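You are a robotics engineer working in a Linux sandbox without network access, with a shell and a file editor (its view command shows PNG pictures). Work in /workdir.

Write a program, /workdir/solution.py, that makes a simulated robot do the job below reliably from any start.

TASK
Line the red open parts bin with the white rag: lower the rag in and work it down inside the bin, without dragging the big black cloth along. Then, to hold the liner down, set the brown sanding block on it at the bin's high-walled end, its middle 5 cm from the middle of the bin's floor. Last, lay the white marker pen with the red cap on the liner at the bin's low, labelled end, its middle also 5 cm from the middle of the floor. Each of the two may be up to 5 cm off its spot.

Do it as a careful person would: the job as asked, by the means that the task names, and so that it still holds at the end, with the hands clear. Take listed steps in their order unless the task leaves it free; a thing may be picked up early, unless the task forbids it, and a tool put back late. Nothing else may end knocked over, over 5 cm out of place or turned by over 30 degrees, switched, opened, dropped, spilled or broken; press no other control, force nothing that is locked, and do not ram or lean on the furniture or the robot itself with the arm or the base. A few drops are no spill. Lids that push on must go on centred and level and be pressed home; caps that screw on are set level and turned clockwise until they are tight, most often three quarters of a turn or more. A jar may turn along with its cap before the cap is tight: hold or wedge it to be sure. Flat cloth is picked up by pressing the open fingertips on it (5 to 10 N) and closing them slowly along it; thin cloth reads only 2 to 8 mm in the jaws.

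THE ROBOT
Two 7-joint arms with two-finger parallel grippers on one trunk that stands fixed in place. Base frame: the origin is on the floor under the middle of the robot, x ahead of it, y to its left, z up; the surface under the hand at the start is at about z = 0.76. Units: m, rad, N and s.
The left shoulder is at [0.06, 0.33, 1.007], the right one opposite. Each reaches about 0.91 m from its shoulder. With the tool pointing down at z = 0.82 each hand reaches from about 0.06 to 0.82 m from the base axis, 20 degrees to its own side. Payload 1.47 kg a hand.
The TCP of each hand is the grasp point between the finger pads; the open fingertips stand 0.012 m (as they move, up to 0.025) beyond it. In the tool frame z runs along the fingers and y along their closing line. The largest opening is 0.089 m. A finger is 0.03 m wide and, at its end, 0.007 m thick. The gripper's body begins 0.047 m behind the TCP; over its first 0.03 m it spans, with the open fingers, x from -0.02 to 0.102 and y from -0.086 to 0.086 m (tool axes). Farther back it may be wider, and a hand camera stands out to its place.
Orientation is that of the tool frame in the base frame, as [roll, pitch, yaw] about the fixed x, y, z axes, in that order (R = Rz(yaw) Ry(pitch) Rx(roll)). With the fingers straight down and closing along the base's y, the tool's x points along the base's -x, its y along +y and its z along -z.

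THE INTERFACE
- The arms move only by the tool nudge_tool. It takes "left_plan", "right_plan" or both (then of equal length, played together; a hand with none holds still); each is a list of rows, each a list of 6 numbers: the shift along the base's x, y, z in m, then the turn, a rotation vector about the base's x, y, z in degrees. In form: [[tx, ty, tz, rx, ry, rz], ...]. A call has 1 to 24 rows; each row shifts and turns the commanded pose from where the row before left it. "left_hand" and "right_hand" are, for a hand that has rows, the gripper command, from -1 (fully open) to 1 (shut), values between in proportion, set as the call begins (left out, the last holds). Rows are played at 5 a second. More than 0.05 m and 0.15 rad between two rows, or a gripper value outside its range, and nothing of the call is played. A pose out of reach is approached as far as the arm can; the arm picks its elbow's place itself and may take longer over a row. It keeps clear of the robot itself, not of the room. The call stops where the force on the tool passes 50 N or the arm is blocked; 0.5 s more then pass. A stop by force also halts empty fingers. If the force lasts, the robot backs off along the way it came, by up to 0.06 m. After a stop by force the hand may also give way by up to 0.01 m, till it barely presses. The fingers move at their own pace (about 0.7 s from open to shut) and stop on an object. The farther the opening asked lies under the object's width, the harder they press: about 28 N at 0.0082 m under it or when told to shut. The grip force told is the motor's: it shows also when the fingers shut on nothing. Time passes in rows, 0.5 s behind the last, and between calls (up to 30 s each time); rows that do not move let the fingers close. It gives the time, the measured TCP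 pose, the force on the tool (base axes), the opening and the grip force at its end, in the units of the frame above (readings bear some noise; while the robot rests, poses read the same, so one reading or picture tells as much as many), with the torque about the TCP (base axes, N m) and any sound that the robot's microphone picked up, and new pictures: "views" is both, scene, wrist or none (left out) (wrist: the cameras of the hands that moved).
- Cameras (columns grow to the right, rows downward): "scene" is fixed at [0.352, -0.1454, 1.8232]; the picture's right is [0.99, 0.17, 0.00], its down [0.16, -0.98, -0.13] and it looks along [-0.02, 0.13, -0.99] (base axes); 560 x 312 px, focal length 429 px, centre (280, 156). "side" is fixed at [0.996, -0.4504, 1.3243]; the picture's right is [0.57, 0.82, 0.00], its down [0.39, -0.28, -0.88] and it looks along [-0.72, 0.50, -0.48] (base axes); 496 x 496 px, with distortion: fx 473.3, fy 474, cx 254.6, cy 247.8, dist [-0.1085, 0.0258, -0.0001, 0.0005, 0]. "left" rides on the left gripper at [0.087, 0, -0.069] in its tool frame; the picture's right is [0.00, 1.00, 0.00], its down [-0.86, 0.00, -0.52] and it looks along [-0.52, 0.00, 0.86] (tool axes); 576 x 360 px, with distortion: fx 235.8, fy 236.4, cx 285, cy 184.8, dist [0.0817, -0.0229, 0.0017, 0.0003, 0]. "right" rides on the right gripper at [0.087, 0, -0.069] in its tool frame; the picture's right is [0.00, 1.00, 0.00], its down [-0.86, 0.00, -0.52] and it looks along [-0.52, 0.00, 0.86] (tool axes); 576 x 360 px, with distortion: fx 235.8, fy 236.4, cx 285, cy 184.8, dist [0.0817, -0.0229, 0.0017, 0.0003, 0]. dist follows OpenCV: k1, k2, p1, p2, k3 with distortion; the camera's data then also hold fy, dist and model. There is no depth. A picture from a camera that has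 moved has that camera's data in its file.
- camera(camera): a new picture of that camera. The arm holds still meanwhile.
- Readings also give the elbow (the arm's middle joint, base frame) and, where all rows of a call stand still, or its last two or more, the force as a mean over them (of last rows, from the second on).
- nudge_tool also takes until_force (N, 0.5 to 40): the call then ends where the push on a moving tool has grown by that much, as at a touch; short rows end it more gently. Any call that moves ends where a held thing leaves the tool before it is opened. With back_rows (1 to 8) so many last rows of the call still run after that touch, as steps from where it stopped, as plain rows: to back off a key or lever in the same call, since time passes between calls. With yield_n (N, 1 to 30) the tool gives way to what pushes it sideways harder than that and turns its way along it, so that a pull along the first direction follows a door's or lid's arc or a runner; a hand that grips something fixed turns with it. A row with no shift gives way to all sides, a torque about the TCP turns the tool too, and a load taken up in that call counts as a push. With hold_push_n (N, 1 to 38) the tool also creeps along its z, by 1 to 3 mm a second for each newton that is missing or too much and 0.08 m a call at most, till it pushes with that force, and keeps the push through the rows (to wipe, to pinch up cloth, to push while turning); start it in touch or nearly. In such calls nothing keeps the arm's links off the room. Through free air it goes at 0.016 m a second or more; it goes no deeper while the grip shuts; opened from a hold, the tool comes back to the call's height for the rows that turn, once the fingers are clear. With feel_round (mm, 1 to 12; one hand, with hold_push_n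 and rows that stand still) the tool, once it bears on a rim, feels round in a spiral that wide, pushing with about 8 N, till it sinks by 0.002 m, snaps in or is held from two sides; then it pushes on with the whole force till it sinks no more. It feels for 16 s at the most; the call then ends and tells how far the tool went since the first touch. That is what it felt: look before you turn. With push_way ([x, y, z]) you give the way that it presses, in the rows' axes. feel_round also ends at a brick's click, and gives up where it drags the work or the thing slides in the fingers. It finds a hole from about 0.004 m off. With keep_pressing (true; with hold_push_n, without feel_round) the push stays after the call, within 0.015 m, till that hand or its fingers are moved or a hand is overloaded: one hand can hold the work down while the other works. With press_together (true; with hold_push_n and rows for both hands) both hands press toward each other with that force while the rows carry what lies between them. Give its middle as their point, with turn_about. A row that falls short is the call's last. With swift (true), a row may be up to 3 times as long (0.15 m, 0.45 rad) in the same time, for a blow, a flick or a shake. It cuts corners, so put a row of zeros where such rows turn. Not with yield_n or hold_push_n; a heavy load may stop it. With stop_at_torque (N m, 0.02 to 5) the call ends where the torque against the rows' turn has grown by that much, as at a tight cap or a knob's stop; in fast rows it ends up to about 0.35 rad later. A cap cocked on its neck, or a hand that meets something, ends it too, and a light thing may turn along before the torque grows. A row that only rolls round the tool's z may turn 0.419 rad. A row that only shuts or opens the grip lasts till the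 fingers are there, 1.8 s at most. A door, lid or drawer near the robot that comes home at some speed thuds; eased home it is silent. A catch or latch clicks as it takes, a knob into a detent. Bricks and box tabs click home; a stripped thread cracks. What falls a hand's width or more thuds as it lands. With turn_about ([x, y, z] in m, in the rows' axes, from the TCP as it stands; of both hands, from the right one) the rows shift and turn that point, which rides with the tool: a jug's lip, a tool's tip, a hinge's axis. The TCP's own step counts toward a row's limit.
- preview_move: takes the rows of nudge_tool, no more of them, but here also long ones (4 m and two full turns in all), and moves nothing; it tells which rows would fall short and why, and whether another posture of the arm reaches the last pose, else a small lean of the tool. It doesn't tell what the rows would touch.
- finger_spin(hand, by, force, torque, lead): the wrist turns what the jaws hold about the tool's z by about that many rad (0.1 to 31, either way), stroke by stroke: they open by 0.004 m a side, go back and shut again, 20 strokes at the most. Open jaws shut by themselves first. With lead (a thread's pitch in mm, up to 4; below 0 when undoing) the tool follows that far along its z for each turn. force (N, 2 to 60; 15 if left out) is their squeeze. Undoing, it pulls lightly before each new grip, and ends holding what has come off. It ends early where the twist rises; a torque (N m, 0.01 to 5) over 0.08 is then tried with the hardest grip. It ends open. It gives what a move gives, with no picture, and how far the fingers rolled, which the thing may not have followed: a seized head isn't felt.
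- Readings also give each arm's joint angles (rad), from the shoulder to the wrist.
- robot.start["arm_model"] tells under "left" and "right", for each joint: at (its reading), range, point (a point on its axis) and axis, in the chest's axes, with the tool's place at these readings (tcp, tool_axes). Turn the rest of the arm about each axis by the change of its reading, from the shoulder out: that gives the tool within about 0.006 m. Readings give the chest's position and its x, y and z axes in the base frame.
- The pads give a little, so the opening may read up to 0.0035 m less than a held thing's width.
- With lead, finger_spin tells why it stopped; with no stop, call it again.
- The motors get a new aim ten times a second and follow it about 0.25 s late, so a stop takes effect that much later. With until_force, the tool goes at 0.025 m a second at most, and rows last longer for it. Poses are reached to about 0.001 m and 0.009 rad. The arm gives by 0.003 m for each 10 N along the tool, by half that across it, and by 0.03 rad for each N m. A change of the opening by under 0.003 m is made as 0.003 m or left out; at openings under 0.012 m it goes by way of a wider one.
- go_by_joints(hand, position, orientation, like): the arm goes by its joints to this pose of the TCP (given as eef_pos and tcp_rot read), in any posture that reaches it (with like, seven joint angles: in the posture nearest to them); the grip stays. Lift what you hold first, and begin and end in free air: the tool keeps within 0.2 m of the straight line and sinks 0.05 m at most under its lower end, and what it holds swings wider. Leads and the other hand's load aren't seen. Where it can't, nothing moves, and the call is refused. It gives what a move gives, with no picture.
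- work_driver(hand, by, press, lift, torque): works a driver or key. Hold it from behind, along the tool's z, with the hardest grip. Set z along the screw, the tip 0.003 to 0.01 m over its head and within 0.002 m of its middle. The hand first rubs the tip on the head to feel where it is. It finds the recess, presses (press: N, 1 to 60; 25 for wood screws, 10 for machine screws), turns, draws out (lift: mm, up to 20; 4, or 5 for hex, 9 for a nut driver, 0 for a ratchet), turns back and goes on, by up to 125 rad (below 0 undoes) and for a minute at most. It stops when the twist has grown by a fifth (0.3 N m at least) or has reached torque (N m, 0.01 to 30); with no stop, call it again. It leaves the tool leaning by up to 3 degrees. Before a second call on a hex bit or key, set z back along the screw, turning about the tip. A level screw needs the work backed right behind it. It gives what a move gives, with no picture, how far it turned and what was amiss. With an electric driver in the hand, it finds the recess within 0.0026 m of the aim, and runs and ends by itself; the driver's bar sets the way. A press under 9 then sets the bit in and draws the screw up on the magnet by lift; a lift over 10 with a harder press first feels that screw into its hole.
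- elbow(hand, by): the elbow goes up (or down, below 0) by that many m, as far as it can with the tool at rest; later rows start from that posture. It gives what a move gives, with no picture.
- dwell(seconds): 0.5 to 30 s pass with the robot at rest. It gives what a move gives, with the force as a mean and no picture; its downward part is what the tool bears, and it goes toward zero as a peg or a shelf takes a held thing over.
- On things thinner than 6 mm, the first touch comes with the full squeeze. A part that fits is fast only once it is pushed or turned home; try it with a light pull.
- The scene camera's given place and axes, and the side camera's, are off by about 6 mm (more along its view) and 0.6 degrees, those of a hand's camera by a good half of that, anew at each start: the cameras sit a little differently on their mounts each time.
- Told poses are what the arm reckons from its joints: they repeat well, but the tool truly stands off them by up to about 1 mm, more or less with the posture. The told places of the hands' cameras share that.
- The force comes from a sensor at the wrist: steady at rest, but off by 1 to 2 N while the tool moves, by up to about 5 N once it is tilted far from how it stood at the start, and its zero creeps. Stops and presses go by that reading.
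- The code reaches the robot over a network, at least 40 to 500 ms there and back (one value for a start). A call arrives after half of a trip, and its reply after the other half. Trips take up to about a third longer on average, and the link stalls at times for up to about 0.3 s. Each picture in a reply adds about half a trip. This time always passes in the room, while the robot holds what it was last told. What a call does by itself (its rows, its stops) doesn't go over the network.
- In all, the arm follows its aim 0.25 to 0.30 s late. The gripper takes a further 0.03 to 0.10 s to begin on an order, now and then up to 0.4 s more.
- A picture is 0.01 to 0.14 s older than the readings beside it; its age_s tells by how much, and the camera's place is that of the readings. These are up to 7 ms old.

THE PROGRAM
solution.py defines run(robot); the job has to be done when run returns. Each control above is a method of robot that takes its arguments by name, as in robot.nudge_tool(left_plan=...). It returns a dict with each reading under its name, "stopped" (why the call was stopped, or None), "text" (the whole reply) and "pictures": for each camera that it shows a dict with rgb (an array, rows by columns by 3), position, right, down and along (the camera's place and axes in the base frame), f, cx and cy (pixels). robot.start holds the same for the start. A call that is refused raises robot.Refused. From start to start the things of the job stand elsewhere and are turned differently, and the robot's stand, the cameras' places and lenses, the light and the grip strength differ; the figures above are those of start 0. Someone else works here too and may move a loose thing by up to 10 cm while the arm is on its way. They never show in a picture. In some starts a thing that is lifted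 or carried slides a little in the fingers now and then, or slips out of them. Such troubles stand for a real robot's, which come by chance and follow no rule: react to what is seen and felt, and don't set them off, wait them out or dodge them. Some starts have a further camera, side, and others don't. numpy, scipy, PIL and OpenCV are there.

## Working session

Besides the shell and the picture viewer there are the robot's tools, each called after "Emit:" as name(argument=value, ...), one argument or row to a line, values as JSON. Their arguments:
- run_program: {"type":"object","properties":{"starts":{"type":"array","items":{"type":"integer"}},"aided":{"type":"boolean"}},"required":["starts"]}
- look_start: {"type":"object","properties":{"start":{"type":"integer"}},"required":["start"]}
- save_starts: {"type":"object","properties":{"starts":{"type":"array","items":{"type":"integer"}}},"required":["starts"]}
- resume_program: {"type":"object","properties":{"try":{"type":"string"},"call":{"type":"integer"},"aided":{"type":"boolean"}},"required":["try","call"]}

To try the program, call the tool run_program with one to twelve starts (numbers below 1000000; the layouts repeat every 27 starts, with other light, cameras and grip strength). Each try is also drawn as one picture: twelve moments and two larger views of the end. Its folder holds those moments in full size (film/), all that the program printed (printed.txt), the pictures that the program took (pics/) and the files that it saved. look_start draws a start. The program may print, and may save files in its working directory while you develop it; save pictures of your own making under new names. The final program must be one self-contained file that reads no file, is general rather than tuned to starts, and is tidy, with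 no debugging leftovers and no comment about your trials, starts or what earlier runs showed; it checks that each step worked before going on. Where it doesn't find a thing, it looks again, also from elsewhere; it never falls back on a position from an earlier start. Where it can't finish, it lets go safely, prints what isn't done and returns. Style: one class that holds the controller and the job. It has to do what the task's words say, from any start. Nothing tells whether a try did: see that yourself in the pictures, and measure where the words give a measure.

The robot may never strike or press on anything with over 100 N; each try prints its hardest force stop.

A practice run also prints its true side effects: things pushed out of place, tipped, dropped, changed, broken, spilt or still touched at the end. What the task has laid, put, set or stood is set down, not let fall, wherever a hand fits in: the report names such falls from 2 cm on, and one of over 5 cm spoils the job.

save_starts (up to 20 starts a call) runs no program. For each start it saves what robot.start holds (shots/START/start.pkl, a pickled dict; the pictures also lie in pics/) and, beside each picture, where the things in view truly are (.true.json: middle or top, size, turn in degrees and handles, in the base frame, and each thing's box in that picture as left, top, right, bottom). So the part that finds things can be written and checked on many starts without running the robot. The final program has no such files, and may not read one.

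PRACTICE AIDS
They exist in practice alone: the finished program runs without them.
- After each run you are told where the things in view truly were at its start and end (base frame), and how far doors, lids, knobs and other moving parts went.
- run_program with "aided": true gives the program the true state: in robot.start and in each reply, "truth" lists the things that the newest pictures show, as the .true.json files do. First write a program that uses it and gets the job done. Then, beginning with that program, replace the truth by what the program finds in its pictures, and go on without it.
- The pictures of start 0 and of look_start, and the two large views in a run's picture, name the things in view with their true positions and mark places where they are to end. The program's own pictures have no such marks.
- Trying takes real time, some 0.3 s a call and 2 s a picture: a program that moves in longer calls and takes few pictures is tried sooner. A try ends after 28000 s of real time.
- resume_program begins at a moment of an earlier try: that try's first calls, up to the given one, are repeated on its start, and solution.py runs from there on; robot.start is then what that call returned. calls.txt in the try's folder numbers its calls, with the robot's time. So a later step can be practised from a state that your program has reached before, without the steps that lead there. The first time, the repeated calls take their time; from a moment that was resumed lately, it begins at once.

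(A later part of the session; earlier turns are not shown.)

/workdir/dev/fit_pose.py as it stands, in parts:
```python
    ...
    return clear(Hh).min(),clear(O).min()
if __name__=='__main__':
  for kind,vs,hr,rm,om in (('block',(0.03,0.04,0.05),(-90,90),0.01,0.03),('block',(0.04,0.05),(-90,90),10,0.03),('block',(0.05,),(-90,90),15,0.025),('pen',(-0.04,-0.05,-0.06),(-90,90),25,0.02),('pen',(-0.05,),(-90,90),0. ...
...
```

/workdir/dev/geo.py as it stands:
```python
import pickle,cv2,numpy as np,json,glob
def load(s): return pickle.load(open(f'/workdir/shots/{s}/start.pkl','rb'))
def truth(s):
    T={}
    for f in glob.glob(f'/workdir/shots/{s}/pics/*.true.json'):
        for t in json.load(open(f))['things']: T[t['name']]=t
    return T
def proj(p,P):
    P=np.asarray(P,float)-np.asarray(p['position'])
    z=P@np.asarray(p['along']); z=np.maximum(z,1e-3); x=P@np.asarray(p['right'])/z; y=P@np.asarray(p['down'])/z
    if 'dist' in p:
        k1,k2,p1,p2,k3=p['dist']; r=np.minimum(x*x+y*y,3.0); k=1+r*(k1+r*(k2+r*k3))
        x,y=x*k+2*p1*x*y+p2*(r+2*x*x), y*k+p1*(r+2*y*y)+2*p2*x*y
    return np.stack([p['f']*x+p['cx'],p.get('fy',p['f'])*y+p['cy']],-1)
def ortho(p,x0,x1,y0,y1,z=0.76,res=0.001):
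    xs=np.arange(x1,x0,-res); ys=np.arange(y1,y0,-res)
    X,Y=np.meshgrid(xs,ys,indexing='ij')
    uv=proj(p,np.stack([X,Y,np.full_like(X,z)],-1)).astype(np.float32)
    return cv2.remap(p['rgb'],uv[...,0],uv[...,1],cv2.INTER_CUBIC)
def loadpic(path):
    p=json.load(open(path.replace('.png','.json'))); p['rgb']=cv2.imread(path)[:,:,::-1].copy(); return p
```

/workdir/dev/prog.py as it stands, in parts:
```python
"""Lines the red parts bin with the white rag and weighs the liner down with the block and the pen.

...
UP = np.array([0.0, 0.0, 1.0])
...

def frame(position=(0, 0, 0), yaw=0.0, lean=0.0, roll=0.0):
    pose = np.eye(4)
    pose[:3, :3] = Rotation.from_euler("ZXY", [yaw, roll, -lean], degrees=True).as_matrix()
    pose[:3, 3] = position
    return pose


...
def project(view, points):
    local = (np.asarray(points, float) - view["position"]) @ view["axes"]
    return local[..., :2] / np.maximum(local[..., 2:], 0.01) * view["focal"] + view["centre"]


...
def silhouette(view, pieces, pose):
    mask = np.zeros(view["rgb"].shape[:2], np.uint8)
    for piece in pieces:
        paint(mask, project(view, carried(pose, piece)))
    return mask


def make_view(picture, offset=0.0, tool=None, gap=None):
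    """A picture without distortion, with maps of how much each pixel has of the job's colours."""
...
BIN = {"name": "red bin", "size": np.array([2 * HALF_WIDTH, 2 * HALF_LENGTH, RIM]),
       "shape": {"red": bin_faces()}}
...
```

```bash
cd /workdir && sed -n 1000,1012p dev/prog.py; ls runs/ | tail; ls runs/016_start2; cat runs/016_start2/log.txt | cut -c1-260
```

```text
        try:
            while steps:
                steps[0][1]()
                steps.pop(0)
        except (RuntimeError, self.robot.Refused) as trouble:
            print(f"Stopped, as {trouble}. Not done: {', '.join(name for name, _ in steps)}.")
        self.park()


def run(robot):
    BinLiner(robot).run()
012_start1
013_start1
014_start1
015_start2
015_start26
015_start5
016_start2
016_start20
016_start6
016_start9
calls.txt
film
film.png
log.txt
pics
printed.txt
solution.py
view003.pkl
view005.pkl
view007.pkl
view009.pkl
view010.pkl
view011.pkl
view012.pkl
view013.pkl
view015.pkl
view017.pkl
view019.pkl
view025.pkl
view034.pkl
view041.pkl
view042.pkl
view043.pkl
view044.pkl
view046.pkl
view048.pkl
view050.pkl
view052.pkl
view054.pkl
view056.pkl
view059.pkl
view061.pkl
view062.pkl
view064.pkl
view066.pkl
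view068.pkl
view070.pkl
views
#1 t=5.5/7 l n=24 left_=-1.00 [0.323, 0.492, 1.127] F [0.1, -0.4, 0.3] gap 0.0888 J7 -0.6 
#2 t=6.8/8 l n=3 left_=-1.00 [0.32, 0.52, 1.122] F [-0.1, -0.4, -0.2] gap 0.0888 J7 -0.4 
  #3 see red bin [0.417 0.06  0.76 ] err [ 3.1 -5.6  0.5] 0.3 tilt 0 [1.   0.95 0.  ]
#4 t=10.2/14 r n=8 right=-1.00 [0.482, 0.063, 1.055] F [-0.3, 0.0, -0.1] gap 0.0888 J7 -2.5 
  #5 see red bin [0.417 0.059 0.76 ] err [ 3.4 -7.5  0.5] 0.7 tilt 0 [1.   0.97 0.06]
#6 t=13.2/18 r n=7 right=-1.00 [0.465, 0.014, 1.025] F [0.2, -0.1, -0.1] gap 0.0888 J7 -2.0 
  #7 see red bin [0.415 0.057 0.76 ] err [ 0.7 -9.5  0.5] 0.4 tilt 0 [0.97 0.97 0.06]
#8 t=19.2/26 r n=24 right=-1.00 [0.369, 0.102, 1.026] F [0.0, -0.1, -0.2] gap 0.0888 J7 1.9 
  #9 see red bin [0.412 0.068 0.76 ] err [-2.2  1.6  0.5] -0.5 tilt 0 [0.99 0.96 0.06]
  #10 see red bin [0.413 0.061 0.76 ] err [-1.1 -5.2  0.5] 0.1 tilt 0 [0.99 0.96 0.05]
  calib right [-0.0045 -0.0031 -0.0016]
  #11 see rag None
  #12 see rag None
  #13 see rag None
#14 t=22.9/33 r n=5 right=-1.00 [0.36, 0.054, 1.166] F [-0.3, -0.2, 0.0] gap 0.0888 J7 1.9 
  #15 see rag None
  preview: right hand would fall short: row 2, 3 (row 2: the arm is stretched; short by 0.056 m and 0.07 rad; no clear posture reaches the last pose from here)
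  preview: right hand would fall short: row 3 (row 3: the arm is stretched; short by 0.108 m and 0.122 rad; no clear posture reaches the last pose from here; it does with the tool turned by [0.401, -0.279, 0.175
#16 t=26.8/39 r n=12 right=-1.00 [0.641, -0.031, 1.165] F [0.0, -0.2, -0.3] gap 0.0888 J7 -0.1 
  #17 see rag (array([ 0.577, -0.024,  0.764]), array([ 0.754, -0.035,  0.764]), 0.039, [0.571, -0.034, 0.762])
#18 t=28.9/42 r n=4 right=-1.00 [0.641, -0.082, 1.074] F [-0.1, -0.1, -0.1] gap 0.0888 J7 -0.1 
  #19 see rag (array([ 0.577, -0.026,  0.764]), array([ 0.755, -0.035,  0.764]), 0.039, [0.571, -0.034, 0.762])
  press [ 0.7   -0.089  0.764] [-0.002 -0.047  0.   ]
  best 72 0.0150 [27. -0.  0.] tw 7
#20 t=31.2/47 r n=6 right=0.91 [0.701, -0.09, 0.947] F [0.4, 0.1, -1.0] gap 0.0032 J7 -0.2 
#21 t=38.9/80 r n=24 until=4.00 [0.702, -0.09, 0.786] F [0.2, -0.2, 0.7] gap 0.0032 J7 -0.2 STOP row 24 (right hand): force by as much as was 
#22 t=41.6/117 r n=10 hold_=4.00 [0.699, -0.135, 0.786] F [0.0, 1.1, 4.4] gap 0.0032 J7 -0.3 
#23 t=44.3/127 r n=10 [0.698, -0.137, 0.947] F [0.0, 0.0, -0.5] gap 0.0032 J7 -0.3 
#24 t=46.4/130 r n=6 right=-1.00 [0.643, -0.083, 1.073] F [0.3, -0.5, -0.2] gap 0.0888 J7 -0.1 
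  #25 see rag (array([ 0.575, -0.074,  0.764]), array([ 0.752, -0.08 ,  0.764]), 0.039, [0.567, -0.083, 0.761])
  best 6 0.0080 [-92.  -0.   0.] tw -116
#26 t=51.5/136 r n=20 right=-0.01 [0.62, -0.075, 0.95] F [-0.1, -0.1, 0.2] gap 0.0452 J7 1.9 
#27 t=59.2/161 r n=24 until=4.00 [0.621, -0.075, 0.786] F [0.0, 0.1, 1.5] gap 0.0452 J7 1.8 STOP row 24 (right hand): force by as much as was 
#28 t=60.3/173 r n=2 hold_=5.00 [0.621, -0.075, 0.785] F [-0.1, -0.1, 2.9] gap 0.0452 J7 1.8 
#29 t=62.4/217 r n=2 hold_=5.00 right=1.00 [0.622, -0.075, 0.787] F [0.4, 0.8, 4.3] gap 0.0032 J7 1.8 
#30 t=64.1/244 r n=5 [0.62, -0.074, 0.798] F [0.1, -0.3, -0.4] gap 0.0024 J7 1.8 
#31 t=67.2/301 r n=9 until=2.50 [0.621, -0.075, 0.859] F [-0.1, 0.0, -0.3] gap 0.0024 J7 1.8 
#32 t=71.7/360 r n=19 [0.614, -0.079, 1.193] F [0.1, 0.0, -0.3] gap 0.0024 J7 1.9 
#33 t=75.2/395 r n=14 [0.386, -0.088, 1.194] F [-0.2, -0.4, -0.5] gap 0.0024 J7 1.0 
  #34 see red bin [0.413 0.061 0.76 ] err [-0.6 -4.5  0.5] 0.7 tilt 0 [1.   0.91 0.02]
#35 t=81.1/455 r n=24 [0.419, 0.07, 0.938] F [0.0, -0.6, -0.4] gap 0.0024 J7 1.1 
#36 t=84.2/487 r n=12 [0.416, 0.14, 0.924] F [0.1, -0.1, -0.3] gap 0.0024 J7 1.1 
#37 t=87.7/522 r n=10 until=5.00 [0.41, 0.115, 0.86] F [0.0, -0.1, 0.1] gap 0.0024 J7 1.1 
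#38 t=89.0/533 r n=2 right=0.55 [0.41, 0.115, 0.86] F [-0.3, 0.1, 0.0] gap 0.0204 J7 1.1 
#39 t=90.8/546 r n=6 [0.41, 0.115, 0.951] F [-0.2, -0.1, -0.2] gap 0.0204 J7 1.1 
#40 t=92.7/549 r n=5 right=-1.00 [0.352, 0.085, 1.055] F [-0.2, -0.2, -0.4] gap 0.0888 J7 1.6 
  #41 see red bin None
  #42 see red bin None
  #43 see red bin None
  #44 see red bin [0.406 0.063 0.76 ] err [-8.4 -3.3 -0.5] -0.3 tilt 0 [1.   0.99 0.09]
#45 t=95.8/555 r n=2 right=-1.00 [0.347, 0.094, 1.055] F [-0.3, -0.3, 0.0] gap 0.0888 J7 1.7 
  #46 see red bin None
#47 t=98.1/560 r n=5 right=-1.00 [0.347, 0.042, 1.165] F [-0.2, -0.1, -0.3] gap 0.0888 J7 1.7 
  #48 see red bin None
  preview: right hand would fall short: row 2, 3 (row 2: the arm is stretched; short by 0.005 m and 0.0 rad; no clear posture reaches the last pose from here)
  preview: right hand would fall short: row 3 (row 3: the arm is stretched; short by 0.062 m and 0.035 rad; no clear posture reaches the last pose from here; it does with the tool turned by [0.436, -0.227, 0.175
#49 t=101.8/567 r n=10 right=-1.00 [0.64, -0.031, 1.165] F [-0.1, 0.0, 0.1] gap 0.0888 J7 -0.1 
  #50 see red bin [0.418 0.065 0.76 ] err [ 3.9 -0.6 -0.5] 0.5 tilt 0 [0.85 0.83 0.02]
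#51 t=104.9/572 r n=9 right=-1.00 [0.373, 0.017, 1.055] F [-0.4, -0.1, -0.3] gap 0.0888 J7 0.1 
  #52 see red bin None
#53 t=108.6/579 r n=12 right=-1.00 [0.634, -0.303, 1.166] F [-0.3, 0.1, 0.0] gap 0.0888 J7 -0.0 
  #54 see red bin None
#55 t=112.0/585 r n=10 right=-1.00 [0.282, -0.345, 1.164] F [0.2, 0.1, -0.4] gap 0.0888 J7 0.4 
  #56 see red bin None
#57 t=114.4/589 r n=6 right=-1.00 [0.32, -0.52, 1.12] F [-0.4, 0.1, -0.5] gap 0.0888 J7 0.1 
#58 t=118.8/596 l n=17 left_=-1.00 [0.453, 0.113, 1.025] F [0.2, 0.0, 0.4] gap 0.0888 J7 -2.0 
  #59 see red bin [0.414 0.063 0.76 ] err [ 0.3 -2.8 -0.5] 0.6 tilt 0 [0.97 0.78 0.16]
#60 t=124.9/604 l n=24 left_=-1.00 [0.375, 0.01, 1.025] F [-0.3, -0.2, 0.2] gap 0.0888 J7 2.0 
  #61 see red bin None
  #62 see red bin None
#63 t=127.2/609 l n=3 left_=-1.00 [0.381, 0.004, 1.055] F [-0.2, -0.2, -0.4] gap 0.0888 J7 2.1 
  #64 see red bin [0.413 0.067 0.76 ] err [-1.5  1.4 -0.5] 1.1 tilt 0 [0.98 0.79 0.16]
  calib left [0. 0. 0.]
#65 t=130.2/613 l n=8 left_=-1.00 [0.361, 0.234, 1.166] F [0.2, -0.3, 0.7] gap 0.0888 J7 2.2 
  #66 see red bin [0.416 0.068 0.76 ] err [ 1.9  1.7 -0.5] 0.4 tilt 0 [1.   0.79 0.18]
#67 t=133.2/618 l n=8 left_=-1.00 [0.406, 0.002, 1.054] F [0.0, -0.2, -0.3] gap 0.0888 J7 2.4 
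  #68 see red bin None
#69 t=135.8/622 l n=7 left_=-1.00 [0.221, -0.061, 1.165] F [0.2, -0.6, -0.3] gap 0.0888 J7 2.4 
  #70 see red bin None
#71 t=140.2/630 l n=16 left_=-1.00 [0.321, 0.52, 1.12] F [0.1, -0.5, -0.1] gap 0.0888 J7 0.3 
```

```bash
cd /workdir && cat runs/016_start9/log.txt | cut -c1-240; cat dev/sheet.py dev/maps.py
```

```text
#1 t=5.4/5 l n=24 left_=-1.00 [0.322, 0.492, 1.122] F [-0.7, -0.6, -0.6] gap 0.0888 J7 -0.5 
#2 t=6.6/7 l n=3 left_=-1.00 [0.319, 0.52, 1.12] F [-0.6, -0.6, -0.9] gap 0.0888 J7 -0.4 
  #3 see red bin [0.37 0.   0.76] err [-0.8  0.5  0.5] 0.1 tilt 0 [1.   0.99 0.1 ]
#4 t=9.1/11 r n=6 right=-1.00 [0.436, 0.003, 1.056] F [-0.3, -0.3, 0.6] gap 0.0888 J7 -2.6 
  #5 see red bin [0.372 0.002 0.76 ] err [1.1 2.2 0.5] 0.1 tilt 0 [1.   0.99 0.04]
#6 t=11.6/15 r n=7 right=-1.00 [0.418, -0.043, 1.025] F [-0.2, 0.0, 0.3] gap 0.0888 J7 -2.0 
  #7 see red bin [0.372 0.001 0.76 ] err [1.2 1.3 0.5] 0.3 tilt 0 [0.97 0.99 0.03]
#8 t=17.4/25 r n=24 right=-1.00 [0.324, 0.047, 1.025] F [0.0, -0.1, 0.1] gap 0.0888 J7 2.0 
  #9 see red bin [0.37  0.001 0.76 ] err [-0.9  1.4  0.5] 0.2 tilt 0 [0.95 0.99 0.03]
  #10 see red bin [0.372 0.002 0.76 ] err [0.5 1.5 0.5] 0.4 tilt 0 [0.94 0.99 0.04]
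  calib right [-0.0008  0.0007 -0.0003]
  #11 see rag None
  #12 see rag None
  #13 see rag (array([0.629, 0.033, 0.764]), array([0.81 , 0.023, 0.764]), 0.039, [0.621, 0.016, 0.762])
#14 t=22.1/33 r n=11 right=-1.00 [0.699, -0.029, 1.072] F [0.2, 0.2, -0.1] gap 0.0888 J7 0.1 
  #15 see rag (array([0.63 , 0.026, 0.764]), array([0.807, 0.014, 0.764]), 0.04, [0.621, 0.016, 0.762])
  press [ 0.75  -0.04   0.764] [-0.003 -0.05   0.   ]
  preview: right hand would fall short: row 2, 3 (row 2: the arm is stretched; short by 0.048 m and 0.175 rad; no clear posture reaches the last pose from here; it does with the tool turned by [0.262, -0.454, 0.
  preview: right hand would fall short: row 2, 3 (row 2: the arm is stretched; short by 0.047 m and 0.192 rad; no clear posture reaches the last pose from here; it does with the tool turned by [0.454, -0.262, 0.
  preview: right hand would fall short: row 2, 3 (row 2: the arm is stretched; short by 0.047 m and 0.227 rad; no clear posture reaches the last pose from here; it does with the tool turned by [0.367, -0.367, 0.
  preview: right hand would fall short: row 2, 3 (row 2: the arm is stretched; short by 0.047 m and 0.244 rad; no clear posture reaches the last pose from here; it does with the tool turned by [0.367, -0.367, 0.
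  preview: right hand would fall short: row 3, 4 (row 3: the arm is stretched; short by 0.051 m and 0.297 rad; no clear posture reaches the last pose from here; it does with the tool turned by [0.454, -0.262, 0.
  preview: right hand would fall short: row 3, 4 (row 3: the arm is stretched; short by 0.051 m and 0.332 rad; no clear posture reaches the last pose from here; it does with the tool turned by [0.262, -0.454, 0.
  preview: right hand would fall short: row 3, 4 (row 3: the arm is stretched; short by 0.054 m and 0.419 rad; no clear posture reaches the last pose from here; it does with the tool turned by [0.262, -0.454, 0.
  preview: right hand would fall short: row 3, 4 (row 3: the arm is stretched; short by 0.054 m and 0.454 rad; no clear posture reaches the last pose from here; it does with the tool turned by [0.454, -0.262, 0.
  preview: right hand would fall short: row 3, 4 (row 3: the arm is stretched; short by 0.058 m and 0.541 rad; no clear posture reaches the last pose from here; it does with the tool turned by [0.367, -0.367, 0.
  preview: right hand would fall short: row 3, 4 (row 3: the arm is stretched; short by 0.059 m and 0.593 rad; no clear posture reaches the last pose from here; it does with the tool turned by [0.367, -0.367, 0.
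  preview: right hand would fall short: row 3, 4 (row 3: the arm is stretched; short by 0.064 m and 0.716 rad; no clear posture reaches the last pose from here; it does with the tool turned by [0.454, -0.262, 0.
  preview: right hand would fall short: row 3, 4 (row 3: the arm is stretched; short by 0.065 m and 0.785 rad; no clear posture reaches the last pose from here; it does with the tool turned by [0.262, -0.454, 0.
  preview: right hand would fall short: row 3, 4, 5 (row 3: the arm is stretched; short by 0.022 m and 0.279 rad; no clear posture reaches the last pose from here; it does with the tool turned by [0.262, -0.454,
  preview: right hand would fall short: row 3, 4, 5 (row 3: the arm is stretched; short by 0.024 m and 0.332 rad; no clear posture reaches the last pose from here; it does with the tool turned by [0.122, -0.506,
  preview: right hand would fall short: row 2, 3 (row 2: the arm is stretched; short by 0.02 m and 0.052 rad; another posture of the arm reaches the last pose)
  preview: right hand would fall short: row 3, 4, 5 (row 3: the arm is stretched; short by 0.028 m and 0.419 rad; no clear posture reaches the last pose from here; it does with the tool turned by [0.367, -0.367,
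  preview: right hand would fall short: row 2, 3 (row 2: the arm is stretched; short by 0.02 m and 0.052 rad; another posture of the arm reaches the last pose)
  preview: right hand would fall short: row 3, 4, 5 (row 3: the arm is stretched; short by 0.028 m and 0.436 rad; no clear posture reaches the last pose from here; it does with the tool turned by [0.0, -0.524, 0
  preview: right hand would fall short: row 2, 3 (row 2: the arm is stretched; short by 0.021 m and 0.07 rad; another posture of the arm reaches the last pose)
  preview: right hand would fall short: row 2, 3 (row 2: the arm is stretched; short by 0.022 m and 0.087 rad; another posture of the arm reaches the last pose)
  preview: right hand would fall short: row 2, 3 (row 2: the arm is stretched; short by 0.026 m and 0.14 rad; another posture of the arm reaches the last pose)
  preview: right hand would fall short: row 3, 4 (row 3: the arm is stretched; short by 0.029 m and 0.175 rad; another posture of the arm reaches the last pose)
  preview: right hand would fall short: row 3, 4 (row 3: the arm is stretched; short by 0.031 m and 0.227 rad; no clear posture reaches the last pose from here; it does with the tool turned by [0.122, -0.227, -0
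  preview: right hand would fall short: row 3, 4 (row 3: the arm is stretched; short by 0.033 m and 0.244 rad; no clear posture reaches the last pose from here; it does with the tool turned by [0.07, -0.244, 0.0
  preview: right hand would fall short: row 3, 4 (row 3: the arm is stretched; short by 0.039 m and 0.349 rad; no clear posture reaches the last pose from here; it does with the tool turned by [0.367, -0.367, -0
  preview: right hand would fall short: row 3, 4 (row 3: the arm is stretched; short by 0.041 m and 0.384 rad; no clear posture reaches the last pose from here; it does with the tool turned by [0.367, -0.367, 0.
  preview: right hand would fall short: row 3, 4 (row 3: the arm is stretched; short by 0.046 m and 0.489 rad; no clear posture reaches the last pose from here; it does with the tool turned by [0.454, -0.262, -0
  preview: right hand would fall short: row 3, 4 (row 3: the arm is stretched; short by 0.048 m and 0.541 rad; no clear posture reaches the last pose from here; it does with the tool turned by [0.244, -0.454, 0.
  preview: right hand would fall short: row 3, 4 (row 3: the arm is stretched; short by 0.053 m and 0.698 rad; no clear posture reaches the last pose from here; it does with the tool turned by [0.244, -0.454, -0
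  preview: right hand would fall short: row 3, 4, 5 (row 3: the arm is stretched; short by 0.011 m and 0.157 rad; no clear posture reaches the last pose from here; it does with the tool turned by [0.122, -0.506,
  best 72 0.0130 [29. 20.  0.] tw 7
#16 t=26.7/50 r n=5 right=0.91 [0.755, -0.037, 0.951] F [0.0, -0.1, 0.0] gap 0.0036 J7 -0.0 
#17 t=34.2/81 r n=24 until=4.00 [0.756, -0.037, 0.79] F [0.0, 0.1, 1.5] gap 0.0036 J7 -0.0 STOP row 24 (right hand): force by as much as was 
#18 t=37.0/114 r n=11 hold_=4.00 [0.753, -0.086, 0.79] F [0.1, 0.5, 3.3] gap 0.0036 J7 -0.1 
#19 t=39.4/123 r n=9 [0.752, -0.086, 0.948] F [0.0, -0.2, 0.1] gap 0.004 J7 -0.1 
#20 t=41.1/126 r n=5 right=-1.00 [0.696, -0.036, 1.072] F [0.1, 0.1, 0.2] gap 0.0884 J7 0.1 
  #21 see rag (array([ 0.624, -0.028,  0.764]), array([ 0.802, -0.033,  0.764]), 0.04, [0.616, -0.036, 0.761])
  best 6 0.0080 [88. -0.  0.] tw 62
#22 t=44.5/131 r n=13 right=-0.01 [0.668, -0.029, 0.95] F [-0.2, 0.0, 0.0] gap 0.0449 J7 -0.9 
#23 t=52.1/158 r n=24 until=4.00 [0.669, -0.029, 0.786] F [-0.2, 0.4, 1.4] gap 0.0449 J7 -0.9 STOP row 24 (right hand): force by as much as was 
#24 t=53.1/172 r n=2 hold_=5.00 [0.669, -0.029, 0.786] F [-0.5, -0.2, 4.2] gap 0.0452 J7 -0.9 
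#25 t=58.9/248 r n=2 hold_=5.00 right=1.00 [0.669, -0.029, 0.788] F [-0.3, -0.2, 5.0] gap 0.0069 J7 -0.9 
#26 t=60.5/273 r n=5 [0.668, -0.03, 0.8] F [-0.3, 0.2, 0.0] gap 0.0063 J7 -0.9 
#27 t=63.5/311 r n=8 until=2.50 [0.668, -0.03, 0.86] F [-0.4, 0.0, 0.2] gap 0.0063 J7 -0.9 
#28 t=67.9/356 r n=19 [0.659, -0.035, 1.192] F [0.0, 0.1, 0.4] gap 0.0063 J7 -1.0 
#29 t=71.9/391 r n=17 [0.352, 0.149, 1.193] F [-0.2, 0.3, 0.0] gap 0.0059 J7 1.1 
  #30 see red bin [0.373 0.002 0.76 ] err [1.7 2.4 0.5] -0.3 tilt 0 [1.   0.99 0.01]
#31 t=77.7/446 r n=24 [0.369, -0.006, 0.939] F [-0.8, 0.1, -0.4] gap 0.0059 J7 0.8 
#32 t=80.7/476 r n=12 [0.392, -0.072, 0.924] F [-0.7, -0.1, -0.4] gap 0.0059 J7 0.7 
#33 t=84.1/511 r n=10 until=5.00 [0.391, -0.049, 0.859] F [-0.4, 0.1, 0.1] gap 0.0059 J7 0.7 
#34 t=85.3/521 r n=2 right=0.55 [0.391, -0.049, 0.859] F [-0.3, -0.1, 0.2] gap 0.0201 J7 0.7 
#35 t=87.1/532 r n=6 [0.391, -0.049, 0.951] F [-0.8, 0.1, 0.1] gap 0.0201 J7 0.7 
#36 t=88.8/535 r n=5 right=-1.00 [0.307, -0.004, 1.055] F [-0.5, 0.2, 0.0] gap 0.0888 J7 0.9 
  #37 see red bin [0.372 0.001 0.76 ] err [ 0.6  1.4 -0.5] 0.0 tilt 0 [1.   0.79 0.04]
  #37 liner 0.89 [-0.009 -0.019] 0  [[0.01, 0.047, 0.032], [0.018, 0.074, 0.108], [0.066, 0.107, 0.047], [0.069, -0.105, 0.053], [-0.068, 0.022, 0.009]] 0.868
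  press [ 0.365 -0.01   0.767] [0.009 0.019 0.   ]
  best 16 0.0083 [89. -0.  0.] tw 43
#38 t=92.6/541 r n=14 right=0.91 [0.366, -0.01, 0.95] F [-0.5, -0.2, 0.2] gap 0.004 J7 -0.8 
#39 t=100.0/559 r n=24 until=3.00 [0.366, -0.009, 0.791] F [-0.4, 0.3, 0.7] gap 0.004 J7 -0.7 STOP row 24 (right hand): force by as much as was 
#40 t=101.8/574 r n=6 hold_=3.00 [0.376, 0.009, 0.79] F [-0.7, -0.9, 3.0] gap 0.0036 J7 -0.7 
#41 t=104.2/583 r n=9 [0.375, 0.008, 0.948] F [-0.6, 0.2, 0.1] gap 0.004 J7 -0.7 
#42 t=105.9/585 r n=5 right=-1.00 [0.37, -0.064, 1.055] F [-0.4, 0.0, 0.0] gap 0.0888 J7 -1.1 
  #43 see red bin [0.371 0.002 0.76 ] err [ 0.3  1.5 -0.5] 0.0 tilt 0 [1.   0.82 0.05]
  #43 liner 0.95 [-0.005 -0.007] 0  [[0.002, 0.038, 0.03], [0.01, 0.092, 0.109], [0.056, 0.108, 0.043], [0.066, -0.111, 0.055], [-0.069, 0.011, 0.009]] 0.869
  press [0.372 0.052 0.767] [0 0 0]
  best 22 0.0150 [89. -0.  0.] tw 38
#44 t=107.9/589 r n=5 right=0.91 [0.373, 0.052, 0.95] F [-0.4, -0.2, 0.4] gap 0.0036 J7 -0.6 
#45 t=115.4/606 r n=24 until=3.00 [0.374, 0.051, 0.791] F [-0.5, 0.3, 0.3] gap 0.0036 J7 -0.6 STOP row 24 (right hand): force by as much as was 
#46 t=117.8/612 r n=9 [0.373, 0.051, 0.95] F [-0.3, -0.1, -0.1] gap 0.0036 J7 -0.7 
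  press [ 0.37  -0.048  0.767] [0 0 0]
  best 8 0.0050 [89. -0.  0.] tw 47
#47 t=119.3/615 r n=4 right=0.91 [0.37, -0.049, 0.95] F [-0.8, 0.0, -0.5] gap 0.0036 J7 -0.8 
#48 t=126.7/636 r n=24 until=3.00 [0.37, -0.048, 0.791] F [0.0, -0.1, 1.2] gap 0.0036 J7 -0.8 STOP row 24 (right hand): force by as much as was 
#49 t=129.1/645 r n=9 [0.37, -0.048, 0.95] F [-0.6, 0.3, -0.1] gap 0.0036 J7 -0.8 
#50 t=130.8/647 r n=5 right=-1.00 [0.376, -0.064, 1.055] F [-0.5, 0.0, 0.2] gap 0.0888 J7 -1.2 
  #51 see red bin [0.371 0.002 0.76 ] err [ 0.2  1.5 -0.5] -0.1 tilt 0 [0.99 0.83 0.06]
  #51 liner 0.94 [-0.005 -0.009] 0  [[0.002, 0.038, 0.03], [0.011, 0.09, 0.108], [0.058, 0.108, 0.042], [0.066, -0.111, 0.056], [-0.069, 0.011, 0.009]] 0.868
  #52 see sanding block None
  #52 see sanding block None
  #53 see sanding block [ 0.676 -0.211  0.76 ] err [-7.7 -8.4  0. ] 1.2 tilt 0 [1.   0.94 0.  ]
#54 t=134.8/655 r n=10 right=-1.00 [0.649, -0.27, 1.016] F [-0.4, -0.2, -0.3] gap 0.0888 J7 -1.3 
  #55 see red bin None
  #55 see sanding block [ 0.685 -0.203  0.76 ] err [0.6 0.3 0. ] 0.1 tilt 0 [1.   0.97 0.  ]
  best 8 0.0292 [113.  20.   0.] tw 100
#56 t=137.6/660 r n=8 right=-0.93 [0.678, -0.186, 0.95] F [-1.1, 0.1, 0.5] gap 0.0861 J7 -2.0 
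  #57 see sanding block [ 0.684 -0.201  0.76 ] err [0.2 1.7 0. ] -0.1 tilt 0 [1.   0.95 0.  ]
#58 t=138.8/661 r n=2 right=-0.93 [0.677, -0.185, 0.95] F [-0.4, -0.1, -0.2] gap 0.0861 J7 -2.0 
#59 t=145.8/669 r n=22 until=4.00 [0.677, -0.185, 0.791] F [-0.3, 0.0, -0.3] gap 0.0861 J7 -2.1 
#60 t=147.2/671 r n=2 right=1.00 [0.678, -0.184, 0.792] F [-1.6, 0.1, 1.7] gap 0.062 J7 -2.1 
  in_fingers err [-0.4  2.   0.5] -0.1 tilt 0 -> err [ 0.5 -0.3  0.5] -0.1 tilt 0
#62 t=149.7/676 r n=9 [0.677, -0.185, 0.95] F [-0.6, 0.1, -0.7] gap 0.062 J7 -2.0 
  truth sanding block [0.685, -0.203, 0.775] -67.0 -> [0.685, -0.203, 0.933] -67.0 0
  best 172 0.0042 [136.  20.   0.] tw 89
#63 t=153.6/685 r n=14 [0.354, -0.021, 0.95] F [-0.7, 0.4, -0.3] gap 0.062 J7 -1.9 
  truth sanding block [0.685, -0.203, 0.933] -67.0 -> [0.367, -0.035, 0.933] -44.0 0
  #64 see red bin None
  in_fingers err [-0.6  1.4  0.5] -0.1 tilt 0 -> err [ 1.9 -1.1  0.5] -0.1 tilt 0
  best 230 0.0062 [136.  20.   0.] tw 90
#65 t=155.4/690 r n=2 [0.355, -0.024, 0.95] F [-0.6, 0.3, -0.5] gap 0.062 J7 -1.9 
  #66 see red bin None
  in_fingers err [ 1.1 -1.   0.3] -0.1 tilt 0 -> err [ 1.1 -1.   0.3] -0.1 tilt 0
  best 230 0.0062 [136.  20.   0.] tw 90
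#67 t=157.2/695 r n=2 [0.355, -0.023, 0.95] F [-0.7, 0.0, -0.5] gap 0.062 J7 -1.9 
  #68 see red bin [0.372 0.001 0.76 ] err [ 0.6  1.1 -0.5] -0.2 tilt 0 [0.89 0.75 0.08]
  in_fingers err [ 1.5 -0.6  0.7] -0.1 tilt 0 -> err [ 1.5 -0.6  0.7] -0.1 tilt 0
  best 230 0.0062 [136.  20.   0.] tw 90
#69 t=158.9/699 r n=2 [0.356, -0.025, 0.95] F [-0.8, 0.0, -0.5] gap 0.062 J7 -1.9 
#70 t=166.1/740 r n=23 until=3.50 [0.356, -0.024, 0.798] F [-0.8, 0.4, 0.7] gap 0.062 J7 -2.1 STOP row 23 (right hand): force by as much as was 
  truth sanding block [0.37, -0.039, 0.933] -44.0 -> [0.37, -0.038, 0.782] -45.0 0
#71 t=167.3/750 r n=2 right=-0.55 [0.355, -0.024, 0.798] F [-0.7, 0.1, -0.2] gap 0.0686 J7 -2.1 
#72 t=169.7/756 r n=9 [0.355, -0.024, 0.95] F [-0.5, -0.1, 0.1] gap 0.0693 J7 -1.9 
#73 t=171.3/758 r n=4 right=-1.00 [0.414, -0.098, 0.996] F [-0.6, 0.2, -0.4] gap 0.0888 J7 -2.0 
  #74 see red bin None
  #74 see sanding block [ 0.372 -0.04   0.767] err [ 1.9 -1.5 -1. ] 2.2 tilt 1 [1.   0.85 0.  ]
  #75 see marker pen None
  #75 see marker pen None
  #76 see marker pen [0.429 0.282 0.76 ] err [-12.9  -6.7   0. ] -1.8 tilt 0 [1.   0.81 0.  ]
#77 t=178.6/770 r n=18 right=-1.00 [0.32, -0.521, 1.119] F [-0.6, 0.3, -0.4] gap 0.0888 J7 -0.6 
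#78 t=183.1/775 l n=19 left_=-1.00 [0.419, 0.046, 1.025] F [-0.1, -0.2, 0.6] gap 0.0888 J7 -2.0 
  #79 see red bin [0.376 0.003 0.76 ] err [ 5.3  2.8 -0.5] -0.4 tilt 0 [0.96 0.77 0.03]
#80 t=188.9/786 l n=24 left_=-1.00 [0.326, -0.043, 1.025] F [0.0, -0.2, -0.3] gap 0.0888 J7 2.0 
  #81 see red bin [ 0.366 -0.002  0.76 ] err [-5.4 -1.8 -0.5] -0.4 tilt 0 [0.97 0.76 0.04]
  #82 see red bin [ 0.371 -0.     0.76 ] err [-0.  -0.3 -0.5] -0.5 tilt 0 [0.97 0.82 0.04]
  calib left [-0.0052 -0.002  -0.0019]
#83 t=192.1/792 l n=9 left_=-1.00 [0.43, 0.217, 1.015] F [0.1, 0.4, 0.6] gap 0.0888 J7 2.1 
  #84 see red bin None
  #84 see marker pen [0.443 0.29  0.76 ] err [0.6 1.2 0. ] -0.9 tilt 0 [1.   0.85 0.01]
  best 8 0.0220 [45. 20.  0.] tw 50
#85 t=194.7/797 l n=7 left_=-0.12 [0.45, 0.298, 0.95] F [-0.1, -0.3, -0.4] gap 0.0502 J7 1.3 
  #86 see marker pen [0.443 0.291 0.76 ] err [1.4 1.5 0. ] -0.9 tilt 0 [1.   0.84 0.  ]
#87 t=196.0/800 l n=2 left_=-0.12 [0.452, 0.298, 0.95] F [-0.1, -0.1, -0.2] gap 0.0502 J7 1.3 
#88 t=202.9/809 l n=21 until=4.00 [0.452, 0.299, 0.795] F [-0.1, 0.1, -0.6] gap 0.0502 J7 1.7 
#89 t=204.3/811 l n=2 left_=1.00 [0.452, 0.299, 0.795] F [0.0, 0.1, -0.1] gap 0.0168 J7 1.7 
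  in_fingers err [0.6 2.4 1.4] 0.0 tilt 0 -> err [-0.1  1.7  1.4] 0.0 tilt 0
#91 t=206.8/818 l n=9 [0.452, 0.299, 0.95] F [-0.3, -0.1, -0.6] gap 0.0168 J7 1.3 
  truth marker pen [0.443, 0.288, 0.769] 45.0 -> [0.443, 0.288, 0.924] 45.0 0
  best 78 0.0071 [-44.  20.   0.] tw -3
#92 t=210.4/827 l n=13 [0.388, 0.04, 0.949] F [-0.7, -1.0, -1.1] gap 0.0168 J7 0.1 
  truth marker pen [0.443, 0.289, 0.923] 45.0 -> [0.377, 0.05, 0.923] -44.0 1
  #93 see red bin [0.372 0.001 0.76 ] err [ 1.   1.  -0.5] -0.2 tilt 0 [0.83 0.81 0.03]
  in_fingers err [ 2.9 -1.5  1.4] -0.4 tilt 1 -> err [ 1.5 -0.1  1.4] -0.4 tilt 1
  best 98 0.0076 [-44.  20.   0.] tw -3
#94 t=212.4/833 l n=2 [0.391, 0.042, 0.95] F [-0.7, -0.8, -1.0] gap 0.0168 J7 0.1 
#95 t=219.4/862 l n=22 until=3.50 [0.392, 0.042, 0.8] F [-1.1, -0.2, 0.7] gap 0.0168 J7 -0.4 STOP row 22 (left hand): force by as much as was a
  truth marker pen [0.38, 0.051, 0.924] -44.0 -> [0.381, 0.051, 0.774] -44.0 1
#96 t=220.6/871 l n=2 left_=0.37 [0.391, 0.042, 0.8] F [-0.5, -0.8, -0.5] gap 0.0277 J7 -0.4 
#97 t=223.0/877 l n=9 [0.391, 0.042, 0.95] F [-0.6, -0.8, -0.6] gap 0.0277 J7 0.1 
#98 t=224.4/878 l n=4 left_=-1.00 [0.326, 0.097, 0.995] F [-0.8, -0.9, -0.4] gap 0.0888 J7 0.1 
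  #99 see red bin [0.371 0.001 0.76 ] err [ 0.4  0.9 -0.5] 0.1 tilt 0 [0.85 0.78 0.02]
  #99 see marker pen [ 0.423 -0.016  0.767] err [ 44.2 -66.8   0. ] 12.8 tilt 8 [0.91 0.8  0.35]
#100 t=226.4/881 l n=4 left_=-1.00 [0.38, 0.031, 1.022] F [-0.9, -0.8, -0.7] gap 0.0888 J7 0.1 
  #101 see red bin [ 0.372 -0.     0.76 ] err [ 1.  -0.2 -0.5] -0.4 tilt 0 [1.   0.77 0.04]
  #101 see marker pen None
  #102 see marker pen None
  #102 see marker pen [ 0.4   -0.105  0.767] err [  20.8 -155.7    0. ] -87.8 tilt 8 [1.   0.83 0.31]
#103 t=231.9/890 l n=14 left_=-1.00 [0.319, 0.52, 1.12] F [-0.7, -0.7, -0.9] gap 0.0888 J7 -0.0 
#104 t=234.9/893 r n=11 right=-1.00 [0.377, -0.164, 1.022] F [-0.3, 0.1, -0.4] gap 0.0888 J7 -1.1 
  #105 see red bin None
  #105 see marker pen None
  #106 see marker pen None
  #106 see marker pen [ 0.339 -0.117  0.767] err [ -40.2 -167.8    0. ] -116.5 tilt 8 [1.   0.81 0.34]
#107 t=238.1/899 r n=3 right=-1.00 [0.328, -0.182, 1.022] F [-0.1, 0.0, -0.6] gap 0.0888 J7 -1.2 
  #108 see red bin None
  #108 see marker pen None
  #109 see marker pen None
  #109 see marker pen None
#110 t=241.9/907 r n=6 right=-1.00 [0.406, -0.068, 1.166] F [-0.6, 0.3, -0.3] gap 0.0888 J7 -1.2 
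  #111 see marker pen None
  #111 see marker pen None
  preview: right hand would fall short: row 3 (row 3: the arm is stretched; short by 0.053 m and 0.035 rad; no clear posture reaches the last pose from here; it does with the tool turned by [0.332, -0.384, -0.12
#112 t=245.8/915 r n=8 right=-1.00 [0.668, -0.06, 1.166] F [-0.1, 0.2, 0.0] gap 0.0888 J7 -0.7 
  #113 see marker pen None
  #113 see marker pen None
#114 t=249.8/921 r n=9 right=-1.00 [0.648, -0.344, 1.164] F [-0.1, 0.0, -0.5] gap 0.0888 J7 -0.9 
  #115 see marker pen None
  #115 see marker pen [ 0.307 -0.043  0.767] err [-71.9 -94.1   0. ] -38.4 tilt 8 [1.   0.72 0.34]
#116 t=254.7/929 r n=12 right=-1.00 [0.308, -0.107, 1.022] F [-0.2, 0.0, -0.6] gap 0.0888 J7 -1.3 
  #117 see red bin None
  #117 see marker pen None
#118 t=257.9/933 r n=10 right=-1.00 [0.303, -0.399, 1.165] F [-0.1, 0.2, -0.5] gap 0.0888 J7 -1.0 
  #119 see marker pen None
  #119 see marker pen None
#120 t=261.4/939 r n=7 right=-1.00 [0.32, -0.519, 1.121] F [-0.1, 0.2, -0.2] gap 0.0888 J7 -0.6 
#121 t=263.5/941 l n=7 left_=-1.00 [0.3, 0.346, 1.166] F [-0.7, -0.7, -0.4] gap 0.0888 J7 -0.3 
  #122 see marker pen None
  #122 see marker pen [0.396 0.061 0.767] err [16.7 10.2  0. ] 76.3 tilt 8 [1.   0.76 0.26]
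#123 t=267.2/947 l n=8 left_=-1.00 [0.39, 0.126, 1.022] F [-0.7, -0.3, -0.3] gap 0.0888 J7 -0.7 
  #124 see red bin None
  #124 see marker pen None
#125 t=269.6/951 l n=6 left_=-1.00 [0.277, 0.062, 1.166] F [-0.2, -0.4, 0.1] gap 0.0888 J7 -0.9 
  #126 see marker pen None
  #126 see marker pen [ 0.371 -0.106  0.767] err [  -8.1 -157.     0. ] -110.7 tilt 8 [1.   0.93 0.33]
#127 t=274.7/957 l n=16 left_=-1.00 [0.32, 0.522, 1.119] F [-0.7, -0.5, -0.6] gap 0.0888 J7 0.0 
#128 t=277.6/961 r n=11 right=-1.00 [0.351, -0.168, 1.023] F [-0.3, -0.1, -0.7] gap 0.0888 J7 -1.1 
  #129 see red bin None
  #129 see marker pen None
#130 t=280.9/965 r n=11 right=-1.00 [0.32, -0.52, 1.12] F [-0.3, 0.3, -0.4] gap 0.0888 J7 -0.6 
import sys,cv2,glob,numpy as np,os
# usage: sheet.py rundir cols scale pattern...
d=sys.argv[1]; cols=int(sys.argv[2]); W=int(sys.argv[3]); fs=[]
for p in sys.argv[4:]: fs+=sorted(glob.glob(f'{d}/{p}' if '/' in p else f'{d}/pics/{p}.png'))
ims=[]
for f in fs:
    im=cv2.imread(f); k=W/im.shape[1]; im=cv2.resize(im,None,fx=k,fy=k,interpolation=cv2.INTER_AREA if k<1 else cv2.INTER_CUBIC)
    im=(255*(im/255.)**float(os.environ.get('G',1))).astype(np.uint8)
    cv2.putText(im,os.path.basename(f)[:-4],(5,16),0,0.55,(0,255,255),1); ims.append(im[:,:W])
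rows=[]
for i in range(0,len(ims),cols):
    r=ims[i:i+cols]; H=max(x.shape[0] for x in r)
    r=[cv2.copyMakeBorder(x,0,H-x.shape[0],0,W-x.shape[1],0) for x in r]
    while len(r)<cols: r.append(np.zeros_like(r[0]))
    rows.append(np.hstack(r))
cv2.imwrite('/workdir/dev/m.png',np.vstack(rows))
import sys,glob,os; sys.path.insert(0,'/workdir/dev')
from geo import loadpic
from prog import *
W=int(sys.argv[2]); cols=int(sys.argv[1]); ims=[]
for f in sys.argv[3:]:
    v=make_view(loadpic(f)); m=np.zeros_like(v['rgb'])
    for k,c in (('red',(255,0,0)),('cork',(0,255,0)),('white',(200,200,200)),('blue',(0,0,255))): m+=v[k][...,None]*np.array(c,np.float32)
    im=np.vstack([v['rgb'],m]).clip(0,255).astype(np.uint8)[:,:,::-1]
    im=cv2.resize(im,(W,int(W*720/576)),interpolation=cv2.INTER_AREA); cv2.putText(im,f.split('/')[1][4:]+' '+os.path.basename(f)[:-4],(4,14),0,.45,(0,255,255),1); ims.append(im)
while len(ims)%cols: ims.append(0*ims[0])
cv2.imwrite('/workdir/dev/m.png',np.vstack([np.hstack(ims[i:i+cols]) for i in range(0,len(ims),cols)]))
```

```bash
cd /workdir && cat > dev/vw.py <<'EOF'
"""helpers for the harness's pickled views"""
import sys,pickle,glob,os; sys.path.insert(0,'/workdir/dev')
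import importlib,prog
from prog import *
NAMES={'red bin':'red parts bin','sanding block':'sanding block','marker pen':'marker pen'}
def loadv(f):
    d=pickle.load(open(f,'rb'))
    d['view']=make_view(d['pic']) if d['camera'] else make_view(d['pic'],d['offset'],d['tool'],d['gap'])
    return d
def tpose(d,thing):
    t=d['truth'][NAMES[thing['name']]]
    return frame(np.array(t['centre'])-thing['size'][2]/2*UP,t['yaw'])
def outline(im,v,pieces,pose,col):
    m=silhouette(v,pieces,pose); c,_=cv2.findContours(m,cv2.RETR_LIST,cv2.CHAIN_APPROX_NONE); cv2.drawContours(im,c,-1,col,1)
def cmap(v):
    m=np.zeros_like(v['rgb'])
    for k,c in (('red',(255,0,0)),('cork',(0,255,0)),('white',(200,200,200)),('blue',(0,0,255))): m+=v[k][...,None]*np.array(c,np.float32)
    return m.clip(0,255).astype(np.uint8)
def grid(ims,cols,out='/workdir/dev/m.png'):
    H=max(i.shape[0] for i in ims); W=max(i.shape[1] for i in ims)
    ims=[cv2.copyMakeBorder(np.ascontiguousarray(i),0,H-i.shape[0],0,W-i.shape[1],0) for i in ims]
    while len(ims)%cols: ims.append(0*ims[0])
    cv2.imwrite(out,np.vstack([np.hstack(ims[i:i+cols]) for i in range(0,len(ims),cols)])[:,:,::-1])
def label(im,t): cv2.putText(im,t,(4,14),0,.45,(255,255,0),1); return im
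def crop(v,im,point,half=0.16,size=360):
    c=project(v,point); z=(np.asarray(point)-v['position'])@v['axes'][:,2]; r=half*v['focal'][0]/z
    M=np.array([[size/2/r,0,size/2-c[0]*size/2/r],[0,size/2/r,size/2-c[1]*size/2/r]])
    return cv2.warpAffine(im,M,(size,size),flags=cv2.INTER_CUBIC)
if __name__=='__main__':
    cols=int(sys.argv[1]); ims=[]
    for f in sys.argv[2:]:
        d=loadv(f); v=d['view']; P=tpose(d,BIN)[:3,3]+0.05*UP
        a=label(crop(v,v['rgb'].clip(0,255).astype(np.uint8),P,.19),f[5:]); b=crop(v,cmap(v),P,.19)
        ims.append(np.vstack([a,b]))
    grid(ims,cols)
EOF
python dev/vw.py 4 runs/016_start2/view041.pkl runs/016_start6/view04[0-1].pkl runs/016_start9/view099.pkl runs/016_start9/view101.pkl; grep -n "see marker\|see red bin" runs/016_start20/log.txt | head -40; grep -n "see red bin" runs/016_start6/log.txt
```

```text
3:  #3 see red bin [0.384 0.13  0.76 ] err [-0.1 -4.4  0.5] -0.6 tilt 0 [0.99 0.99 0.1 ]
6:  #5 see red bin [0.382 0.131 0.76 ] err [-2.4 -2.9  0.5] -0.3 tilt 0 [0.97 1.   0.09]
8:  #7 see red bin [0.382 0.131 0.76 ] err [-2.  -2.8  0.5] 0.0 tilt 0 [0.96 1.   0.07]
10:  #9 see red bin [0.386 0.138 0.76 ] err [1.5 4.3 0.5] -0.2 tilt 0 [0.94 1.   0.09]
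11:  #10 see red bin [0.384 0.135 0.76 ] err [-0.1  0.6  0.5] 0.0 tilt 0 [0.94 1.   0.09]
48:  #29 see red bin [0.386 0.136 0.76 ] err [1.7 2.4 0.5] -0.6 tilt 0 [1.   1.   0.05]
55:  #36 see red bin [0.384 0.135 0.76 ] err [-0.3  1.2 -0.5] -0.3 tilt 0 [1.   0.89 0.09]
68:  #44 see red bin [0.384 0.135 0.76 ] err [-0.1  0.7 -0.5] 0.0 tilt 0 [0.99 0.91 0.1 ]
74:  #48 see red bin None
88:  #57 see red bin [0.384 0.134 0.76 ] err [-0.4 -0.  -0.5] -0.2 tilt 0 [0.75 0.8  0.08]
97:  #63 see red bin [0.384 0.134 0.76 ] err [-0.1 -0.3 -0.5] -0.1 tilt 0 [0.98 0.88 0.1 ]
99:  #64 see marker pen [0.429 0.37  0.76 ] err [ 1.7 -0.8  0. ] 2.8 tilt 0 [0.97 0.65 0.12]
102:  #67 see red bin None
104:  #69 see red bin None
105:  #70 see red bin [0.382 0.14  0.76 ] err [-2.3  6.2 -0.5] -0.7 tilt 0 [0.96 0.78 0.08]
108:  #72 see red bin None
109:  #72 see marker pen [0.422 0.372 0.76 ] err [-5.5  0.8  0. ] -0.6 tilt 0 [1.   0.85 0.01]
112:  #74 see marker pen [0.428 0.375 0.76 ] err [0.9 3.9 0. ] -0.5 tilt 0 [1.   0.84 0.  ]
122:  #81 see red bin [0.387 0.139 0.76 ] err [ 2.5  5.1 -0.5] -0.3 tilt 0 [0.81 0.78 0.09]
132:  #87 see red bin None
133:  #87 see marker pen None
135:  #89 see red bin None
136:  #89 see marker pen [0.461 0.134 0.767] err [ 81.2 -53.9   2. ] 168.8 tilt 6 [0.93 0.77 0.34]
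138:  #91 see red bin [0.388 0.138 0.76 ] err [ 4.2  3.6 -0.5] -0.6 tilt 0 [0.99 0.76 0.04]
139:  #91 see marker pen None
140:  #92 see marker pen None
141:  #92 see marker pen None
142:  #93 see marker pen None
143:  #93 see marker pen None
144:  #94 see marker pen None
145:  #94 see marker pen [0.322 0.101 0.767] err [-57.7 -86.9   2. ] 82.8 tilt 6 [1.   0.75 0.35]
147:  #96 see red bin None
148:  #96 see marker pen None
150:  #98 see marker pen None
151:  #98 see marker pen None
153:  #100 see marker pen None
154:  #100 see marker pen None
157:  #103 see marker pen None
158:  #103 see marker pen None
160:  #105 see marker pen None
3:  #3 see red bin [ 0.421 -0.04   0.76 ] err [ 0.  -6.6  0.5] -0.1 tilt 0 [0.99 0.98 0.04]
5:  #5 see red bin [ 0.422 -0.036  0.76 ] err [ 0.5 -3.   0.5] 0.4 tilt 0 [0.99 0.99 0.04]
7:  #7 see red bin [ 0.42  -0.034  0.76 ] err [-1.  -1.2  0.5] 0.1 tilt 0 [0.95 0.99 0.05]
9:  #9 see red bin [ 0.426 -0.032  0.76 ] err [4.8 0.8 0.5] 0.3 tilt 0 [0.96 0.99 0.05]
10:  #10 see red bin [ 0.422 -0.033  0.76 ] err [ 1.5 -0.5  0.5] -0.1 tilt 0 [0.96 0.99 0.05]
47:  #30 see red bin None
49:  #32 see red bin None
51:  #34 see red bin None
58:  #41 see red bin None
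59:  #42 see red bin None
60:  #43 see red bin None
61:  #44 see red bin None
63:  #46 see red bin None
66:  #48 see red bin None
68:  #50 see red bin None
70:  #52 see red bin None
73:  #55 see red bin None
75:  #57 see red bin None
76:  #58 see red bin None
78:  #60 see red bin None
79:  #61 see red bin None
80:  #62 see red bin None
81:  #63 see red bin None
83:  #65 see red bin None
87:  #67 see red bin None
90:  #70 see red bin None
92:  #72 see red bin None
95:  #75 see red bin None
97:  #77 see red bin None
```

```bash
cd /workdir && python dev/vw.py 5 runs/016_start2/view041.pkl runs/016_start6/view030.pkl runs/016_start6/view041.pkl runs/016_start9/view099.pkl runs/016_start20/view087.pkl
```

```text
(no output)
```

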